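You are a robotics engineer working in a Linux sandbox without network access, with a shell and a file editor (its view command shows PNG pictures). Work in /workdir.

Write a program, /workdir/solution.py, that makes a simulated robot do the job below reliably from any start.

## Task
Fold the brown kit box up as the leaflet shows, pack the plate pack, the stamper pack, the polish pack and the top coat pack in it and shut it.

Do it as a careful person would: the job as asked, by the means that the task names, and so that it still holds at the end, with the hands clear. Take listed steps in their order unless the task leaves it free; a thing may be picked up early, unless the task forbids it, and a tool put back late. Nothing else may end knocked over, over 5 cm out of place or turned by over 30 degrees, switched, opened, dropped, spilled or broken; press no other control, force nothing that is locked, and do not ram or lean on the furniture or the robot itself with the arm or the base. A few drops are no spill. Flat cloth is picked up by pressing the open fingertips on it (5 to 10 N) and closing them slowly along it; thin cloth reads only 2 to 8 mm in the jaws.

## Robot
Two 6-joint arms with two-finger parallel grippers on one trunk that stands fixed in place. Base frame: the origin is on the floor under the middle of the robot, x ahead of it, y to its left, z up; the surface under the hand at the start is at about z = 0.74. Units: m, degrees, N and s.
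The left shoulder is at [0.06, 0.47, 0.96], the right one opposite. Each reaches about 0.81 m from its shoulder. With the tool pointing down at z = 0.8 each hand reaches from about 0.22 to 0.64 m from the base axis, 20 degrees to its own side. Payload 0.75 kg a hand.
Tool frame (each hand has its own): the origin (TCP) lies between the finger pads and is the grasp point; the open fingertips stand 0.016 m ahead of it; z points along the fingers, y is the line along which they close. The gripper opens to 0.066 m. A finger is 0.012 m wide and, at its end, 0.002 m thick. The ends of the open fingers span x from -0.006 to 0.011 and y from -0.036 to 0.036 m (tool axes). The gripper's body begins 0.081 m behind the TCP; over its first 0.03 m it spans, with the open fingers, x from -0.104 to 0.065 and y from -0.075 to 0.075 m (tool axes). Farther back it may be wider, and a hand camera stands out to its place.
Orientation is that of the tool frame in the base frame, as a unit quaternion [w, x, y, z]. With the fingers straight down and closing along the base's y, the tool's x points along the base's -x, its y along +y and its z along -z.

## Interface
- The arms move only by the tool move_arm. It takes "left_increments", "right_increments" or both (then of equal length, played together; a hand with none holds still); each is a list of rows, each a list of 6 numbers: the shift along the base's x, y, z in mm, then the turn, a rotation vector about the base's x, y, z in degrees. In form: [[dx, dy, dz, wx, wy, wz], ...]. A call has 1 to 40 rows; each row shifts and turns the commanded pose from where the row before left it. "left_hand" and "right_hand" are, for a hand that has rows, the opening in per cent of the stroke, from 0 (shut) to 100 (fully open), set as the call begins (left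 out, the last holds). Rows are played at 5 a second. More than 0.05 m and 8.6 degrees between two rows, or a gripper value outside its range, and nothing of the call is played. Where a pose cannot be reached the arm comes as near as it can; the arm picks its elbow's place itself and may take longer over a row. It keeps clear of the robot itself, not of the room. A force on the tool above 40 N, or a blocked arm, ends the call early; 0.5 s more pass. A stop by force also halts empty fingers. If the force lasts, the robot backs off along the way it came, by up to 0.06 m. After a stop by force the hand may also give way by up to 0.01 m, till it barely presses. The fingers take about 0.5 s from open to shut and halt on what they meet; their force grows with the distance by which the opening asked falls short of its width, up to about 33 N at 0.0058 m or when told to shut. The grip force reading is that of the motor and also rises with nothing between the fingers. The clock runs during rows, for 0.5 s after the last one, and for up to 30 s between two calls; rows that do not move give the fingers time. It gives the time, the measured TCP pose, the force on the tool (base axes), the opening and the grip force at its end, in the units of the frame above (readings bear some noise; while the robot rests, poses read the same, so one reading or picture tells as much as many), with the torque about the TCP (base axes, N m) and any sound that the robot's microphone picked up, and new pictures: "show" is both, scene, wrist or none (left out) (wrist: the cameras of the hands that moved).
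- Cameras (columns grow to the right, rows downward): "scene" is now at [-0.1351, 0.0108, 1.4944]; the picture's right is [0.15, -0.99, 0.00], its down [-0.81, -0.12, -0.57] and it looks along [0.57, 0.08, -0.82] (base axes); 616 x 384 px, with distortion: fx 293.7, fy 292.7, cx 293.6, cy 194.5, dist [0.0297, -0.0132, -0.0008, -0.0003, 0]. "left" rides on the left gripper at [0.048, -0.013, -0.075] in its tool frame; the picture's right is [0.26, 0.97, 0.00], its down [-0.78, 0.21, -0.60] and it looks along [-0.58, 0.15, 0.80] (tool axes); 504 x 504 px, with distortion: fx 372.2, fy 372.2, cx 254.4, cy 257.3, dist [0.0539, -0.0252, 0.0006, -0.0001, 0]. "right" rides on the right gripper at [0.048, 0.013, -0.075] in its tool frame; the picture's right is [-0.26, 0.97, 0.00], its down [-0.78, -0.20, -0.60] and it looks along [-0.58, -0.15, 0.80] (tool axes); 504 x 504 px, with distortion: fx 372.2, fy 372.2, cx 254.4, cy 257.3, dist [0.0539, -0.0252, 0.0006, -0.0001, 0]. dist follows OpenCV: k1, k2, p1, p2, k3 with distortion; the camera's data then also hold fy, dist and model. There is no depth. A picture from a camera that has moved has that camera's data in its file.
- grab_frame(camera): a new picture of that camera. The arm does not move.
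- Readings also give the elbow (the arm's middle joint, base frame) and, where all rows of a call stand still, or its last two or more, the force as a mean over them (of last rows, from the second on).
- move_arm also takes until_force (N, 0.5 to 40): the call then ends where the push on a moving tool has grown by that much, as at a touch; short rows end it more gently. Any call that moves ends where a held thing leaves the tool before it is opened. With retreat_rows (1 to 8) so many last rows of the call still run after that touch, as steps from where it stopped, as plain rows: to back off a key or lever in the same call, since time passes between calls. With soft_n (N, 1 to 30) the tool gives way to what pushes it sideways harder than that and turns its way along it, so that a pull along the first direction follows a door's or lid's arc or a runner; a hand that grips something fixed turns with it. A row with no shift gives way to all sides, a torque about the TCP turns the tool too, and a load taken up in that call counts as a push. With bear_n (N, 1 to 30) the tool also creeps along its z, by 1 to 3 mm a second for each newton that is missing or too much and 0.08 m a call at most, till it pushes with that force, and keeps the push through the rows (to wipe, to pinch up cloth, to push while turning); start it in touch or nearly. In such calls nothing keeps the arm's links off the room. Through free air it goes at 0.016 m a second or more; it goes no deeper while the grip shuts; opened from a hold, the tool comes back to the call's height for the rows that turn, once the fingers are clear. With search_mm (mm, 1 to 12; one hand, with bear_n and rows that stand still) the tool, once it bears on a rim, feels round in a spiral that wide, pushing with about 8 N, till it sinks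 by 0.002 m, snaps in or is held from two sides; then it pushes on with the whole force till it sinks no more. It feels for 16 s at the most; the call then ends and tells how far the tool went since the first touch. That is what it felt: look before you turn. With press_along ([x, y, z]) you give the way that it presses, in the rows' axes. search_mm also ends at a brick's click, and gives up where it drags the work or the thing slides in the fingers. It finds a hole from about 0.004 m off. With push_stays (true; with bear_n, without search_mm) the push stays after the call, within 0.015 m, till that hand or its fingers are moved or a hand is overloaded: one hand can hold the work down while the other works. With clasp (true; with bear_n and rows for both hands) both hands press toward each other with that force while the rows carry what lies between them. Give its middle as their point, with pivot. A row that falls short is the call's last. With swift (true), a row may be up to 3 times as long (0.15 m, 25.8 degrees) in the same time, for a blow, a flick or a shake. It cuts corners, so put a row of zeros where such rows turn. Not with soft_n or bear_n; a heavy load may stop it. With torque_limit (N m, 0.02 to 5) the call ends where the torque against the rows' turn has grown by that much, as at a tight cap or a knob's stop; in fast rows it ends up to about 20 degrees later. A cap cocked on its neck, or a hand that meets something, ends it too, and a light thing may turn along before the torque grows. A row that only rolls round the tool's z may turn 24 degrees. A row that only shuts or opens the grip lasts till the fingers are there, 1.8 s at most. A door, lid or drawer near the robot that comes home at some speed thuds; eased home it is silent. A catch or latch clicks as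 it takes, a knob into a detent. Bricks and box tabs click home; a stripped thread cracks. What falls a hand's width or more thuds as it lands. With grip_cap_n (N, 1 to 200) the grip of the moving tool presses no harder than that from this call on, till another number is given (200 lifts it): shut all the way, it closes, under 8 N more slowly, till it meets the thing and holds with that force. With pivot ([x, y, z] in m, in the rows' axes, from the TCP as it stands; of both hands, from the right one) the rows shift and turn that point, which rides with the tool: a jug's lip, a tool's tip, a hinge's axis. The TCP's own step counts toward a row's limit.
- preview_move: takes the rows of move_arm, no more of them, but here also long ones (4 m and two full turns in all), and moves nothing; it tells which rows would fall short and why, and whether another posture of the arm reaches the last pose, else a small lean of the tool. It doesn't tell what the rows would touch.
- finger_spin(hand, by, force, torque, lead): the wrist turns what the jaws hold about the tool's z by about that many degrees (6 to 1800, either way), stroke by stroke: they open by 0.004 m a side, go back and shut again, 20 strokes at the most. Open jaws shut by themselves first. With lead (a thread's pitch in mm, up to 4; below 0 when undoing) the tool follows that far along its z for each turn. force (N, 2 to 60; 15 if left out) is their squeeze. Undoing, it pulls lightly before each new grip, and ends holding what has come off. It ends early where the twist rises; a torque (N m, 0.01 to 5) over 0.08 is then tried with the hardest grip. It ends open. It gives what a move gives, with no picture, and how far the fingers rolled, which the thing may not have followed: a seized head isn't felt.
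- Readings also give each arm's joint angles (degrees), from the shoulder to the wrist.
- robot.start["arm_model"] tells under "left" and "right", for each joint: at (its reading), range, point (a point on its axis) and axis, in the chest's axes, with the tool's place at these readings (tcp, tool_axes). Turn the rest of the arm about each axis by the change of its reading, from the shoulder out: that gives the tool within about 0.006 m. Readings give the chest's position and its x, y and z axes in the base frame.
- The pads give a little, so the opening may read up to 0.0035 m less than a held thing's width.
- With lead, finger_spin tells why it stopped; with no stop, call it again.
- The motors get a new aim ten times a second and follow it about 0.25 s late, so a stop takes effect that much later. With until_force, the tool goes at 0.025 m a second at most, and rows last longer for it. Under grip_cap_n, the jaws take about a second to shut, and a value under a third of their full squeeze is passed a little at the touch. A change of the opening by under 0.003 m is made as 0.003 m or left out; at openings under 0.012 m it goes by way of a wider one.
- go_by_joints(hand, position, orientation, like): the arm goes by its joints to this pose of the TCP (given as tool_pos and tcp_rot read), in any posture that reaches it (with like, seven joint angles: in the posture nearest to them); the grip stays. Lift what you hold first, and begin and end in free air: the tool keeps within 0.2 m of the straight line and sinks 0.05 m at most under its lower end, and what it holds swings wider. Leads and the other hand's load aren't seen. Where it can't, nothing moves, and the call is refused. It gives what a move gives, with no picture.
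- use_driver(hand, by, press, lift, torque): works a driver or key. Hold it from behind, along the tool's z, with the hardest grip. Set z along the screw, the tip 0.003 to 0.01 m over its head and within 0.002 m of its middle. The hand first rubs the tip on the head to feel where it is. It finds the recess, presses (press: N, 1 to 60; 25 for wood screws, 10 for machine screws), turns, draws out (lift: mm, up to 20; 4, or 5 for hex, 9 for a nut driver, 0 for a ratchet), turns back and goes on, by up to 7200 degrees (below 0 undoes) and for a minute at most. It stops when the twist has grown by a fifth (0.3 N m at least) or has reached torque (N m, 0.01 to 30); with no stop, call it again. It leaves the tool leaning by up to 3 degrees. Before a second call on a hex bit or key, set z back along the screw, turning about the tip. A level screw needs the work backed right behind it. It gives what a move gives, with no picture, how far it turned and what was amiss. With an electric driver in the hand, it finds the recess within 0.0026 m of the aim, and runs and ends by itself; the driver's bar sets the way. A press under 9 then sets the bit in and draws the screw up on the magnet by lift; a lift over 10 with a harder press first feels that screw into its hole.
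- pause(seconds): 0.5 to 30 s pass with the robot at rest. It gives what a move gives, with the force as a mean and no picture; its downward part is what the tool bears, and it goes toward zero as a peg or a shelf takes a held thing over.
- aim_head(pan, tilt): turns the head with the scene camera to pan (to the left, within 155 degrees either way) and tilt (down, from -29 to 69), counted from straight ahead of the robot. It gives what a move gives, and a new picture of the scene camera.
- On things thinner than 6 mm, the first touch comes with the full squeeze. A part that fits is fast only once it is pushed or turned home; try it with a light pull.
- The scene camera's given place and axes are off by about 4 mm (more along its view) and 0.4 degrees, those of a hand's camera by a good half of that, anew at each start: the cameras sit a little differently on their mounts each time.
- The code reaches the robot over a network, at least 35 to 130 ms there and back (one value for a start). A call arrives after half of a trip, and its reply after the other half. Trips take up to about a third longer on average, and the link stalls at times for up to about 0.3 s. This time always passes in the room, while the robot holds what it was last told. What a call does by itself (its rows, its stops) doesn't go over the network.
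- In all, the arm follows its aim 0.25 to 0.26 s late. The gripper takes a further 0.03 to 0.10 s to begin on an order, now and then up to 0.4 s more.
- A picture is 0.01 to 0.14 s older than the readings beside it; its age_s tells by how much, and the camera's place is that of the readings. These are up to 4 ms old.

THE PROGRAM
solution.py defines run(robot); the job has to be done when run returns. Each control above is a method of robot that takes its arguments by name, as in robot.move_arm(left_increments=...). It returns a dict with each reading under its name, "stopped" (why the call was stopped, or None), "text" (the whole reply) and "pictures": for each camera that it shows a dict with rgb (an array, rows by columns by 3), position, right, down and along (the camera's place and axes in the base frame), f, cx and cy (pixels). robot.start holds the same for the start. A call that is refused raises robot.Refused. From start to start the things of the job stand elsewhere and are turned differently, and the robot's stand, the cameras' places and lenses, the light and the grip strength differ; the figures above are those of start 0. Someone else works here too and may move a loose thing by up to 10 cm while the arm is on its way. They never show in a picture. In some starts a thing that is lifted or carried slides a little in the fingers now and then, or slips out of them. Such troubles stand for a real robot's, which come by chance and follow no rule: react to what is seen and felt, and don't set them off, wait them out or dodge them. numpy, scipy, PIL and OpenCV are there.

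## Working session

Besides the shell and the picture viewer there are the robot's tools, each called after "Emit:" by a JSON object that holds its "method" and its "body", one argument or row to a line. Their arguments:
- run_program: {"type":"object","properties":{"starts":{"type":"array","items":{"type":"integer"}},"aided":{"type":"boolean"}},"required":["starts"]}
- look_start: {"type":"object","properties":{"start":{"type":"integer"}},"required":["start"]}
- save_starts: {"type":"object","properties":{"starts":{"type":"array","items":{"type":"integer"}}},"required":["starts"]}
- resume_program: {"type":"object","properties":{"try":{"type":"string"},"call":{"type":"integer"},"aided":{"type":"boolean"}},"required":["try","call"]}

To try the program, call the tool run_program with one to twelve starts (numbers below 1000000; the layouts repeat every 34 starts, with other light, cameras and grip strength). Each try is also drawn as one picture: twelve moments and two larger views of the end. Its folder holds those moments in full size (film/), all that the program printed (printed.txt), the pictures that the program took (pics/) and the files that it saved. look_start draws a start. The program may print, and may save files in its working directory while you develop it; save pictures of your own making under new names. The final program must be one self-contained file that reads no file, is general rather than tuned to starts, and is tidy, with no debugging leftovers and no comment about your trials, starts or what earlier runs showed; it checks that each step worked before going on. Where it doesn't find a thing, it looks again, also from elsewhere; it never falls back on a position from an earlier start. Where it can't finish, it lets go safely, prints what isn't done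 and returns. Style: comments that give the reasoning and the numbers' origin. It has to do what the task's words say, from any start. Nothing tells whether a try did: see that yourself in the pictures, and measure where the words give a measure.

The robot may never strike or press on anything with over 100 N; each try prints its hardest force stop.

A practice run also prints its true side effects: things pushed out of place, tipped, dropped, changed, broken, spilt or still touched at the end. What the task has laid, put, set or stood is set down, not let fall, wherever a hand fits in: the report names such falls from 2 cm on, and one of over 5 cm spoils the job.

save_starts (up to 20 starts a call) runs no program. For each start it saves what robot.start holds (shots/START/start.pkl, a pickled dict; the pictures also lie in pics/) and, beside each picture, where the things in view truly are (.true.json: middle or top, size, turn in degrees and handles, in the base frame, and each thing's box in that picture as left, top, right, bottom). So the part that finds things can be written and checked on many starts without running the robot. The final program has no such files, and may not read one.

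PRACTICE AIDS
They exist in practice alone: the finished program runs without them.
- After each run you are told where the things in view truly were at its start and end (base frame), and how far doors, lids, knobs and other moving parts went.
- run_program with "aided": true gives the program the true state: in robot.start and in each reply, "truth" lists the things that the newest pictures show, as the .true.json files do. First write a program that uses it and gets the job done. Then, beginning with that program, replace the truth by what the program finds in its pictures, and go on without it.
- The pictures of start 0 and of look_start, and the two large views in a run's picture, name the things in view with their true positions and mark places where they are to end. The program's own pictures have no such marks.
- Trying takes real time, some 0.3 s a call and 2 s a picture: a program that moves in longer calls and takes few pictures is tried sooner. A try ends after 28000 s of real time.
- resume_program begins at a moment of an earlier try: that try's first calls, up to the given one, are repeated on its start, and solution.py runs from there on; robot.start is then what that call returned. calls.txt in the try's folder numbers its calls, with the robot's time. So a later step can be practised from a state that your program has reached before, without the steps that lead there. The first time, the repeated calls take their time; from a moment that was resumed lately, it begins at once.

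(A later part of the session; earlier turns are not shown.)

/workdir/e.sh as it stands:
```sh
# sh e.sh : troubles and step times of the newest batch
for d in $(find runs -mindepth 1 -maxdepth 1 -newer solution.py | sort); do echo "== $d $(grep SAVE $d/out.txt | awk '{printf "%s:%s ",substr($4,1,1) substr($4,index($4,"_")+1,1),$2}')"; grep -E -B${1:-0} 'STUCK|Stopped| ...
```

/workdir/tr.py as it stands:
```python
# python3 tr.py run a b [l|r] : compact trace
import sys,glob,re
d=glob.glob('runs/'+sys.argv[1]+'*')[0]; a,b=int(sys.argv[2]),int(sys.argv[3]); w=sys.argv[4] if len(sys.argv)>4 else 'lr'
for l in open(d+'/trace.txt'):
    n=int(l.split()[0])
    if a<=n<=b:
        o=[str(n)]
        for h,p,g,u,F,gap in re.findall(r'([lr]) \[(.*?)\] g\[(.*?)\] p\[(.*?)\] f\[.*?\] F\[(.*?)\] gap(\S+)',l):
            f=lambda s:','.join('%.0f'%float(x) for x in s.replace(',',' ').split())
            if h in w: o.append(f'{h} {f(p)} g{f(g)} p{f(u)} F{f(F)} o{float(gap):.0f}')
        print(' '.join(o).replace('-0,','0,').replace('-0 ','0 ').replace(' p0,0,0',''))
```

Emit:
{"method": "run_program", "body": {
  "starts": [36,42,45,48,58,39,63,50],
  "aided": true
}}

```text
start 36: the program ran to its end; ended at 1649 s after 1172 calls; force stops 0; side effects: none; picture: runs/072_start36/film.png
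truly, at the start (base frame, m): brown kit box middle [0.48, 0.026, 0.741], turned 162.0 degrees; plate pack middle [0.418, -0.348, 0.751], turned -13.0 degrees; brown kit box inside top [0.479, 0.025, 0.742], turned 162.0 degrees; stamper pack middle [0.547, -0.434, 0.753], turned 16.0 degrees; polish pack middle [0.439, 0.443, 0.753], turned -129.0 degrees; top coat pack middle [0.525, 0.33, 0.753], turned 140.0 degrees; brown kit box right back ear middle [0.332, -0.053, 0.741], turned to -0.0 degrees (shut 90.0, open 0.0); brown kit box right lid wing middle [0.303, -0.171, 0.741], turned to -0.0 degrees (shut 90.0, open 0.0); brown kit box back wall middle [0.443, -0.089, 0.741], turned to -0.0 degrees (shut 90.0, open 0.0); brown kit box lid middle [0.407, -0.201, 0.741], turned to 0.0 degrees (shut 90.0, open 0.0); brown kit box right side middle [0.368, 0.062, 0.741], turned to -0.0 degrees (shut 90.0, open 0.0); brown kit box lid flap middle [0.372, -0.308, 0.741], turned to -0.0 degrees (shut 90.0, open 0.0); brown kit box left lid wing middle [0.509, -0.237, 0.741], turned to 0.0 degrees (shut 90.0, open 0.0); brown kit box left back ear middle [0.554, -0.124, 0.741], turned to 0.0 degrees (shut 90.0, open 0.0); brown kit box right front ear middle [0.406, 0.177, 0.741], turned to -0.0 degrees (shut 90.0, open 0.0); brown kit box left side middle [0.591, -0.01, 0.741], turned to 0.0 degrees (shut 90.0, open 0.0)
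truly, at the end (base frame, m): top coat pack middle [0.378, 0.036, 0.755], turned 89.0 degrees
truly, parts that move: brown kit box right back ear turns from 90 (shut) to 0 (open) degrees: -0 at the start, -14.9 to 156.5 on the way, 89.5 at the end; brown kit box right lid wing turns from 90 (shut) to 0 (open) degrees: -0 at the start, -0 to 160.2 on the way, 95.1 at the end; brown kit box back wall turns from 90 (shut) to 0 (open) degrees: -0 at the start, -2.2 to 91 on the way, 87.8 at the end; brown kit box lid turns from 90 (shut) to 0 (open) degrees: 0 at the start, -2.1 to 94.1 on the way, 94.1 at the end; brown kit box right side turns from 90 (shut) to 0 (open) degrees: -0 at the start, -5.8 to 145 on the way, 90.3 at the end; brown kit box lid flap turns from 90 (shut) to 0 (open) degrees: -0 at the start, -21.6 to 115.6 on the way, 115.6 at the end; brown kit box left lid wing turns from 90 (shut) to 0 (open) degrees: 0 at the start, 0 to 161.9 on the way, 95.5 at the end; brown kit box left back ear turns from 90 (shut) to 0 (open) degrees: 0 at the start, -27.7 to 157.5 on the way, 89.6 at the end

start 42: the program ran to its end; ended at 1425 s after 1001 calls; force stops 0; side effects: none; picture: runs/072_start42/film.png
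truly, at the start (base frame, m): brown kit box middle [0.405, -0.005, 0.741], turned 168.0 degrees; plate pack middle [0.509, -0.352, 0.75], turned -180.0 degrees; brown kit box inside top [0.405, -0.006, 0.742], turned 168.0 degrees; stamper pack middle [0.364, -0.327, 0.755], turned 160.0 degrees; polish pack middle [0.44, 0.286, 0.753], turned 135.0 degrees; top coat pack middle [0.375, 0.42, 0.753], turned -165.0 degrees; brown kit box lid middle [0.357, -0.238, 0.741], turned to -0.0 degrees (shut 90.0, open 0.0); brown kit box left lid wing middle [0.463, -0.263, 0.741], turned to -0.0 degrees (shut 90.0, open 0.0); brown kit box back wall middle [0.381, -0.123, 0.741], turned to 0.0 degrees (shut 90.0, open 0.0); brown kit box left back ear middle [0.496, -0.146, 0.741], turned to 0.0 degrees (shut 90.0, open 0.0); brown kit box lid flap middle [0.335, -0.348, 0.741], turned to 0.0 degrees (shut 90.0, open 0.0); brown kit box right lid wing middle [0.251, -0.22, 0.741], turned to 0.0 degrees (shut 90.0, open 0.0); brown kit box right back ear middle [0.267, -0.099, 0.741], turned to 0.0 degrees (shut 90.0, open 0.0); brown kit box left side middle [0.52, -0.028, 0.741], turned to 0.0 degrees (shut 90.0, open 0.0); brown kit box right front ear middle [0.315, 0.138, 0.741], turned to -0.0 degrees (shut 90.0, open 0.0); brown kit box wall top middle [0.435, 0.141, 0.741], turned to -0.0 degrees (shut 90.0, open 0.0)
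truly, at the end (base frame, m): top coat pack middle [0.352, 0.039, 0.755], turned 92.0 degrees
truly, parts that move: brown kit box lid turns from 90 (shut) to 0 (open) degrees: -0 at the start, -2.2 to 93.8 on the way, 93.8 at the end; brown kit box left lid wing turns from 90 (shut) to 0 (open) degrees: -0 at the start, -0 to 167.5 on the way, 99.6 at the end; brown kit box back wall turns from 90 (shut) to 0 (open) degrees: 0 at the start, -3.4 to 91.1 on the way, 87.8 at the end; brown kit box left back ear turns from 90 (shut) to 0 (open) degrees: 0 at the start, -26.1 to 157.4 on the way, 89.6 at the end; brown kit box lid flap turns from 90 (shut) to 0 (open) degrees: 0 at the start, -23.8 to 114.9 on the way, 108.6 at the end; brown kit box right lid wing turns from 90 (shut) to 0 (open) degrees: 0 at the start, 0 to 163.3 on the way, 97.2 at the end; brown kit box right back ear turns from 90 (shut) to 0 (open) degrees: 0 at the start, -27.7 to 157.5 on the way, 89.6 at the end; brown kit box left side turns from 90 (shut) to 0 (open) degrees: 0 at the start, 0 to 148.5 on the way, 91.1 at the end

start 45: the program ran to its end; ended at 1641 s after 1154 calls; force stops 0; side effects: none; picture: runs/072_start45/film.png
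truly, at the start (base frame, m): brown kit box middle [0.437, -0.027, 0.741], turned 179.0 degrees; plate pack middle [0.512, -0.409, 0.751], turned -52.0 degrees; brown kit box inside top [0.437, -0.028, 0.742], turned 179.0 degrees; stamper pack middle [0.666, -0.313, 0.753], turned 113.0 degrees; polish pack middle [0.4, 0.354, 0.753], turned 47.0 degrees; top coat pack middle [0.511, 0.458, 0.753], turned -8.0 degrees; brown kit box right front ear middle [0.322, 0.096, 0.741], turned to -0.0 degrees (shut 90.0, open 0.0); brown kit box right side middle [0.32, -0.025, 0.741], turned to -0.0 degrees (shut 90.0, open 0.0); brown kit box right back ear middle [0.318, -0.145, 0.741], turned to 0.0 degrees (shut 90.0, open 0.0); brown kit box inner wall middle [0.44, 0.15, 0.741], turned to -0.0 degrees (shut 90.0, open 0.0); brown kit box wall top middle [0.44, 0.122, 0.741], turned to -0.0 degrees (shut 90.0, open 0.0); brown kit box front wall middle [0.439, 0.094, 0.741], turned to -0.0 degrees (shut 90.0, open 0.0); brown kit box back wall middle [0.435, -0.148, 0.741], turned to -0.0 degrees (shut 90.0, open 0.0); brown kit box right lid wing middle [0.325, -0.267, 0.741], turned to -0.0 degrees (shut 90.0, open 0.0); brown kit box left front ear middle [0.556, 0.092, 0.741], turned to 0.0 degrees (shut 90.0, open 0.0); brown kit box lid middle [0.433, -0.265, 0.741], turned to 0.0 degrees (shut 90.0, open 0.0)
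truly, at the end (base frame, m): top coat pack middle [0.378, 0.039, 0.764], turned -89.0 degrees
truly, parts that move: brown kit box right front ear turns from 90 (shut) to 0 (open) degrees: -0 at the start, -25.9 to 146.1 on the way, 89.6 at the end; brown kit box right side turns from 90 (shut) to 0 (open) degrees: -0 at the start, -2.4 to 148.3 on the way, 89.7 at the end; brown kit box right back ear turns from 90 (shut) to 0 (open) degrees: 0 at the start, -25.9 to 156.1 on the way, 89.5 at the end; brown kit box inner wall turns from 90 (shut) to 0 (open) degrees: -0 at the start, -0 to 106 on the way, 90.2 at the end; brown kit box wall top turns from 90 (shut) to 0 (open) degrees: -0 at the start, -0.1 to 99.8 on the way, 89 at the end; brown kit box front wall turns from 90 (shut) to 0 (open) degrees: -0 at the start, -0 to 90.5 on the way, 89.5 at the end; brown kit box back wall turns from 90 (shut) to 0 (open) degrees: -0 at the start, -3.2 to 91 on the way, 87.8 at the end; brown kit box right lid wing turns from 90 (shut) to 0 (open) degrees: -0 at the start, -0 to 171.1 on the way, 102.4 at the end

start 48: the program ran to its end; ended at 1462 s after 1037 calls; force stops 0; side effects: none; picture: runs/072_start48/film.png
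truly, at the start (base frame, m): brown kit box middle [0.462, 0.005, 0.741], turned 165.0 degrees; plate pack middle [0.538, -0.447, 0.749], turned 25.0 degrees; brown kit box inside top [0.462, 0.003, 0.742], turned 165.0 degrees; stamper pack middle [0.681, -0.358, 0.753], turned 118.0 degrees; polish pack middle [0.456, 0.306, 0.753], turned -178.0 degrees; top coat pack middle [0.439, 0.414, 0.753], turned 157.0 degrees; brown kit box right front ear middle [0.382, 0.153, 0.741], turned to -0.0 degrees (shut 90.0, open 0.0); brown kit box right lid wing middle [0.294, -0.2, 0.741], turned to 0.0 degrees (shut 90.0, open 0.0); brown kit box right back ear middle [0.318, -0.08, 0.741], turned to 0.0 degrees (shut 90.0, open 0.0); brown kit box right side middle [0.349, 0.036, 0.741], turned to 0.0 degrees (shut 90.0, open 0.0); brown kit box lid middle [0.399, -0.225, 0.741], turned to 0.0 degrees (shut 90.0, open 0.0); brown kit box back wall middle [0.43, -0.112, 0.741], turned to -0.0 degrees (shut 90.0, open 0.0); brown kit box front wall middle [0.494, 0.121, 0.741], turned to -0.0 degrees (shut 90.0, open 0.0); brown kit box wall top middle [0.502, 0.148, 0.741], turned to -0.0 degrees (shut 90.0, open 0.0); brown kit box inner wall middle [0.509, 0.175, 0.741], turned to -0.0 degrees (shut 90.0, open 0.0); brown kit box lid flap middle [0.37, -0.334, 0.741], turned to 0.0 degrees (shut 90.0, open 0.0)
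truly, at the end (base frame, m): top coat pack middle [0.38, 0.048, 0.755], turned 90.0 degrees
truly, parts that move: brown kit box right front ear turns from 90 (shut) to 0 (open) degrees: -0 at the start, -24.1 to 146.8 on the way, 89.6 at the end; brown kit box right lid wing turns from 90 (shut) to 0 (open) degrees: 0 at the start, 0 to 164.1 on the way, 97.5 at the end; brown kit box right back ear turns from 90 (shut) to 0 (open) degrees: 0 at the start, -24 to 158.8 on the way, 89.6 at the end; brown kit box right side turns from 90 (shut) to 0 (open) degrees: 0 at the start, -2.4 to 147.7 on the way, 89.5 at the end; brown kit box lid turns from 90 (shut) to 0 (open) degrees: 0 at the start, -2.2 to 93.3 on the way, 93.3 at the end; brown kit box back wall turns from 90 (shut) to 0 (open) degrees: -0 at the start, -0.5 to 91 on the way, 88 at the end; brown kit box front wall turns from 90 (shut) to 0 (open) degrees: -0 at the start, -0 to 90.5 on the way, 89.5 at the end; brown kit box wall top turns from 90 (shut) to 0 (open) degrees: -0 at the start, -0.1 to 99.8 on the way, 89.5 at the end

start 58: the program ran to its end; ended at 1561 s after 1073 calls; force stops 0; side effects: none; picture: runs/072_start58/film.png
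truly, at the start (base frame, m): brown kit box middle [0.446, 0.152, 0.741], turned 174.0 degrees; plate pack middle [0.383, -0.376, 0.749], turned -108.0 degrees; brown kit box inside top [0.446, 0.151, 0.742], turned 174.0 degrees; stamper pack middle [0.55, -0.259, 0.753], turned 94.0 degrees; polish pack middle [0.333, 0.336, 0.754], turned -109.0 degrees; top coat pack middle [0.502, 0.405, 0.753], turned -18.0 degrees; brown kit box right front ear middle [0.342, 0.285, 0.741], turned to -0.0 degrees (shut 90.0, open 0.0); brown kit box front wall middle [0.458, 0.272, 0.741], turned to -0.0 degrees (shut 90.0, open 0.0); brown kit box wall top middle [0.461, 0.3, 0.741], turned to 0.0 degrees (shut 90.0, open 0.0); brown kit box inner wall middle [0.464, 0.328, 0.741], turned to 0.0 degrees (shut 90.0, open 0.0); brown kit box right side middle [0.329, 0.164, 0.741], turned to -0.0 degrees (shut 90.0, open 0.0); brown kit box left front ear middle [0.575, 0.261, 0.741], turned to -0.0 degrees (shut 90.0, open 0.0); brown kit box left side middle [0.562, 0.14, 0.741], turned to -0.0 degrees (shut 90.0, open 0.0); brown kit box right lid wing middle [0.313, -0.077, 0.741], turned to 0.0 degrees (shut 90.0, open 0.0); brown kit box right back ear middle [0.317, 0.045, 0.741], turned to 0.0 degrees (shut 90.0, open 0.0); brown kit box back wall middle [0.434, 0.032, 0.741], turned to -0.0 degrees (shut 90.0, open 0.0)
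truly, at the end (base frame, m): top coat pack middle [0.35, 0.044, 0.755], turned -89.0 degrees
truly, parts that move: brown kit box right front ear turns from 90 (shut) to 0 (open) degrees: -0 at the start, -21.9 to 147.4 on the way, 89.6 at the end; brown kit box front wall turns from 90 (shut) to 0 (open) degrees: -0 at the start, -0 to 90.5 on the way, 89.5 at the end; brown kit box wall top turns from 90 (shut) to 0 (open) degrees: 0 at the start, -0.1 to 99.9 on the way, 88.4 at the end; brown kit box inner wall turns from 90 (shut) to 0 (open) degrees: 0 at the start, 0 to 106.4 on the way, 90.8 at the end; brown kit box right side turns from 90 (shut) to 0 (open) degrees: -0 at the start, -0.1 to 146.9 on the way, 91.3 at the end; brown kit box left front ear turns from 90 (shut) to 0 (open) degrees: -0 at the start, -27.7 to 151.9 on the way, 89.6 at the end; brown kit box left side turns from 90 (shut) to 0 (open) degrees: -0 at the start, -0 to 149.1 on the way, 91.3 at the end; brown kit box right lid wing turns from 90 (shut) to 0 (open) degrees: 0 at the start, 0 to 163 on the way, 97.1 at the end

start 39: the program ran to its end; ended at 661 s after 543 calls; force stops 0; side effects: none; picture: runs/072_start39/film.png
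truly, at the start (base frame, m): brown kit box middle [0.418, 0.061, 0.741], turned 143.0 degrees; plate pack middle [0.309, -0.388, 0.749], turned -119.0 degrees; brown kit box inside top [0.417, 0.06, 0.742], turned 143.0 degrees; stamper pack middle [0.476, -0.414, 0.753], turned 65.0 degrees; polish pack middle [0.433, 0.381, 0.753], turned -107.0 degrees; top coat pack middle [0.304, 0.322, 0.753], turned -123.0 degrees; brown kit box left lid wing middle [0.36, -0.198, 0.741], turned to 0.0 degrees (shut 90.0, open 0.0); brown kit box left back ear middle [0.439, -0.105, 0.741], turned to 0.0 degrees (shut 90.0, open 0.0); brown kit box lid middle [0.275, -0.13, 0.741], turned to 0.0 degrees (shut 90.0, open 0.0); brown kit box right front ear middle [0.397, 0.228, 0.741], turned to -0.0 degrees (shut 90.0, open 0.0); brown kit box right side middle [0.324, 0.131, 0.741], turned to 0.0 degrees (shut 90.0, open 0.0); brown kit box back wall middle [0.345, -0.036, 0.741], turned to -0.0 degrees (shut 90.0, open 0.0); brown kit box front wall middle [0.49, 0.157, 0.741], turned to -0.0 degrees (shut 90.0, open 0.0); brown kit box wall top middle [0.507, 0.18, 0.741], turned to -0.0 degrees (shut 90.0, open 0.0); brown kit box lid flap middle [0.208, -0.22, 0.741], turned to 0.0 degrees (shut 90.0, open 0.0); brown kit box inner wall middle [0.524, 0.203, 0.741], turned to -0.0 degrees (shut 90.0, open 0.0)
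truly, at the end (base frame, m): brown kit box middle [0.418, 0.061, 0.741], turned 143.0 degrees; plate pack middle [0.309, -0.388, 0.749], turned -119.0 degrees; brown kit box inside top [0.417, 0.06, 0.742], turned 143.0 degrees; stamper pack middle [0.476, -0.414, 0.753], turned 65.0 degrees; polish pack middle [0.433, 0.381, 0.753], turned -107.0 degrees; top coat pack middle [0.304, 0.322, 0.753], turned -123.0 degrees; brown kit box lid flap middle [0.208, -0.22, 0.741], turned to 0.0 degrees (shut 90.0, open 0.0); brown kit box left lid wing middle [0.36, -0.198, 0.741], turned to 0.0 degrees (shut 90.0, open 0.0); brown kit box right front ear middle [0.397, 0.228, 0.741], turned to -0.0 degrees (shut 90.0, open 0.0)
truly, parts that move: brown kit box left lid wing turns from 90 (shut) to 0 (open) degrees: 0 at the start, 0 to 0 on the way, 0 at the end; brown kit box left back ear turns from 90 (shut) to 0 (open) degrees: 0 at the start, 0 to 0 on the way, 0 at the end; brown kit box lid turns from 90 (shut) to 0 (open) degrees: 0 at the start, 0 to 0 on the way, 0 at the end; brown kit box right front ear turns from 90 (shut) to 0 (open) degrees: -0 at the start, -0 to -0 on the way, -0 at the end; brown kit box right side turns from 90 (shut) to 0 (open) degrees: 0 at the start, 0 to 0 on the way, 0 at the end; brown kit box back wall turns from 90 (shut) to 0 (open) degrees: -0 at the start, -0 to -0 on the way, -0 at the end; brown kit box front wall turns from 90 (shut) to 0 (open) degrees: -0 at the start, -0 to -0 on the way, -0 at the end; brown kit box wall top turns from 90 (shut) to 0 (open) degrees: -0 at the start, -0 to -0 on the way, -0 at the end

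start 63: the program ran to its end; ended at 2226 s after 1561 calls; force stops 0; side effects: none; picture: runs/072_start63/film.png
truly, at the start (base frame, m): brown kit box middle [0.475, 0.041, 0.741], turned -12.0 degrees; plate pack middle [0.417, -0.502, 0.749], turned -98.0 degrees; brown kit box inside top [0.475, 0.042, 0.742], turned -12.0 degrees; stamper pack middle [0.386, -0.238, 0.753], turned -158.0 degrees; polish pack middle [0.374, 0.435, 0.753], turned 65.0 degrees; top coat pack middle [0.625, 0.443, 0.753], turned -15.0 degrees; brown kit box left lid wing middle [0.418, 0.299, 0.741], turned to 0.0 degrees (shut 90.0, open 0.0); brown kit box left back ear middle [0.385, 0.182, 0.741], turned to 0.0 degrees (shut 90.0, open 0.0); brown kit box left front ear middle [0.335, -0.054, 0.741], turned to -0.0 degrees (shut 90.0, open 0.0); brown kit box lid middle [0.523, 0.273, 0.741], turned to 0.0 degrees (shut 90.0, open 0.0); brown kit box back wall middle [0.499, 0.159, 0.741], turned to -0.0 degrees (shut 90.0, open 0.0); brown kit box inner wall middle [0.438, -0.133, 0.741], turned to -0.0 degrees (shut 90.0, open 0.0); brown kit box wall top middle [0.444, -0.105, 0.741], turned to -0.0 degrees (shut 90.0, open 0.0); brown kit box front wall middle [0.45, -0.077, 0.741], turned to -0.0 degrees (shut 90.0, open 0.0); brown kit box left side middle [0.36, 0.065, 0.741], turned to 0.0 degrees (shut 90.0, open 0.0); brown kit box lid flap middle [0.546, 0.384, 0.741], turned to 0.0 degrees (shut 90.0, open 0.0)
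truly, at the end (base frame, m): brown kit box middle [0.368, -0.001, 0.741], turned 1.0 degrees; plate pack middle [0.365, -0.035, 0.751], turned -179.0 degrees; brown kit box inside top [0.368, 0.0, 0.742], turned 1.0 degrees; stamper pack middle [0.319, 0.038, 0.755], turned -88.0 degrees; polish pack middle [0.413, 0.035, 0.755], turned -89.0 degrees; top coat pack middle [0.366, 0.035, 0.755], turned -89.0 degrees
truly, parts that move: brown kit box left lid wing turns from 90 (shut) to 0 (open) degrees: 0 at the start, 0 to 160.1 on the way, 95.1 at the end; brown kit box left back ear turns from 90 (shut) to 0 (open) degrees: 0 at the start, -27.2 to 153 on the way, 89.5 at the end; brown kit box left front ear turns from 90 (shut) to 0 (open) degrees: -0 at the start, -27.2 to 149.2 on the way, 89.6 at the end; brown kit box lid turns from 90 (shut) to 0 (open) degrees: 0 at the start, -2.2 to 93 on the way, 93 at the end; brown kit box back wall turns from 90 (shut) to 0 (open) degrees: -0 at the start, -2.3 to 91 on the way, 87.8 at the end; brown kit box inner wall turns from 90 (shut) to 0 (open) degrees: -0 at the start, -2.3 to 106.2 on the way, 90.5 at the end; brown kit box wall top turns from 90 (shut) to 0 (open) degrees: -0 at the start, -0 to 102.6 on the way, 88.7 at the end; brown kit box front wall turns from 90 (shut) to 0 (open) degrees: -0 at the start, -0 to 90.5 on the way, 89.5 at the end

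start 50: the program ran to its end; ended at 1602 s after 1147 calls; force stops 0; side effects: none; picture: runs/072_start50/film.png
truly, at the start (base frame, m): brown kit box middle [0.387, 0.099, 0.741], turned 175.0 degrees; plate pack middle [0.609, -0.363, 0.749], turned -63.0 degrees; brown kit box inside top [0.387, 0.098, 0.742], turned 175.0 degrees; stamper pack middle [0.349, -0.435, 0.753], turned 3.0 degrees; polish pack middle [0.396, 0.381, 0.753], turned 74.0 degrees; top coat pack middle [0.642, 0.427, 0.753], turned -33.0 degrees; brown kit box lid middle [0.366, -0.138, 0.741], turned to 0.0 degrees (shut 90.0, open 0.0); brown kit box right lid wing middle [0.258, -0.132, 0.741], turned to 0.0 degrees (shut 90.0, open 0.0); brown kit box back wall middle [0.376, -0.021, 0.741], turned to -0.0 degrees (shut 90.0, open 0.0); brown kit box front wall middle [0.398, 0.219, 0.741], turned to -0.0 degrees (shut 90.0, open 0.0); brown kit box right front ear middle [0.282, 0.23, 0.741], turned to -0.0 degrees (shut 90.0, open 0.0); brown kit box wall top middle [0.4, 0.248, 0.741], turned to -0.0 degrees (shut 90.0, open 0.0); brown kit box right back ear middle [0.26, -0.01, 0.741], turned to 0.0 degrees (shut 90.0, open 0.0); brown kit box inner wall middle [0.403, 0.275, 0.741], turned to -0.0 degrees (shut 90.0, open 0.0); brown kit box left lid wing middle [0.474, -0.151, 0.741], turned to 0.0 degrees (shut 90.0, open 0.0); brown kit box lid flap middle [0.356, -0.25, 0.741], turned to 0.0 degrees (shut 90.0, open 0.0)
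truly, at the end (base frame, m): top coat pack middle [0.343, 0.049, 0.755], turned -90.0 degrees
truly, parts that move: brown kit box lid turns from 90 (shut) to 0 (open) degrees: 0 at the start, -2.2 to 93.1 on the way, 93.1 at the end; brown kit box right lid wing turns from 90 (shut) to 0 (open) degrees: 0 at the start, 0 to 160.8 on the way, 95.9 at the end; brown kit box back wall turns from 90 (shut) to 0 (open) degrees: -0 at the start, -1.3 to 91 on the way, 87.8 at the end; brown kit box front wall turns from 90 (shut) to 0 (open) degrees: -0 at the start, -0 to 90.5 on the way, 89.5 at the end; brown kit box right front ear turns from 90 (shut) to 0 (open) degrees: -0 at the start, -32.9 to 147.2 on the way, 89.6 at the end; brown kit box wall top turns from 90 (shut) to 0 (open) degrees: -0 at the start, -0.2 to 102 on the way, 88.8 at the end; brown kit box right back ear turns from 90 (shut) to 0 (open) degrees: 0 at the start, -32.9 to 157.3 on the way, 89.6 at the end; brown kit box inner wall turns from 90 (shut) to 0 (open) degrees: -0 at the start, -0 to 103.2 on the way, 90.4 at the end
```

```bash
cd /workdir; sh e.sh
```

```text
== runs/072_start36 fb:36s ct:172s ss:217s fs:327s ns:423s fe:540s fw:653s be:790s bw:944s nw:1008s fw:1219s ff:1325s pa:1524s ss:1649s 
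STUCK the left hand cannot reach [ 0.4 -0.   0.9]
--
STUCK the left hand cannot reach [ 0.4 -0.   0.9]
--
STUCK the left hand cannot reach [0.4 0.  0.9]
== runs/072_start39 fb:36s 
STUCK the top coat pack could not be set aside
--
STUCK the top coat pack could not be set aside
--
STUCK the top coat pack could not be set aside
--
STUCK the top coat pack could not be set aside
--
Stopped, since the top coat pack could not be set aside. Not done: making room, squaring the box, the far side, the near side, the front ears, the fro
== runs/072_start42 fb:36s ct:203s ss:246s fs:320s ns:409s fe:516s fw:634s be:772s bw:938s nw:998s fw:1066s ff:1104s pa:1302s ss:1425s 
== runs/072_start45 fb:36s ct:194s ss:233s fs:304s ns:454s fe:562s fw:682s be:823s bw:995s nw:1089s fw:1250s ff:1303s pa:1511s ss:1641s 
== runs/072_start48 fb:36s ct:174s ss:217s fs:285s ns:379s fe:484s fw:601s be:740s bw:909s nw:969s fw:1080s ff:1132s pa:1335s ss:1462s 
== runs/072_start50 fb:36s ct:190s ss:233s fs:307s ns:396s fe:506s fw:625s be:768s bw:1091s nw:1162s fw:1239s ff:1277s pa:1468s ss:1602s 
== runs/072_start58 fb:37s ct:195s ss:240s fs:314s ns:399s fe:514s fw:637s be:777s bw:937s nw:1000s fw:1157s ff:1205s pa:1431s ss:1561s 
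STUCK something is in the way of the right hand
== runs/072_start63 fb:37s ct:197s ss:245s fs:354s ns:442s fe:547s fw:734s be:870s bw:1061s nw:1126s fw:1751s ff:1803s pa:2023s ss:2226s 
STUCK the inner wall does not go down
--
STUCK the far wing would not come up
--
STUCK the lid does not stay up
```

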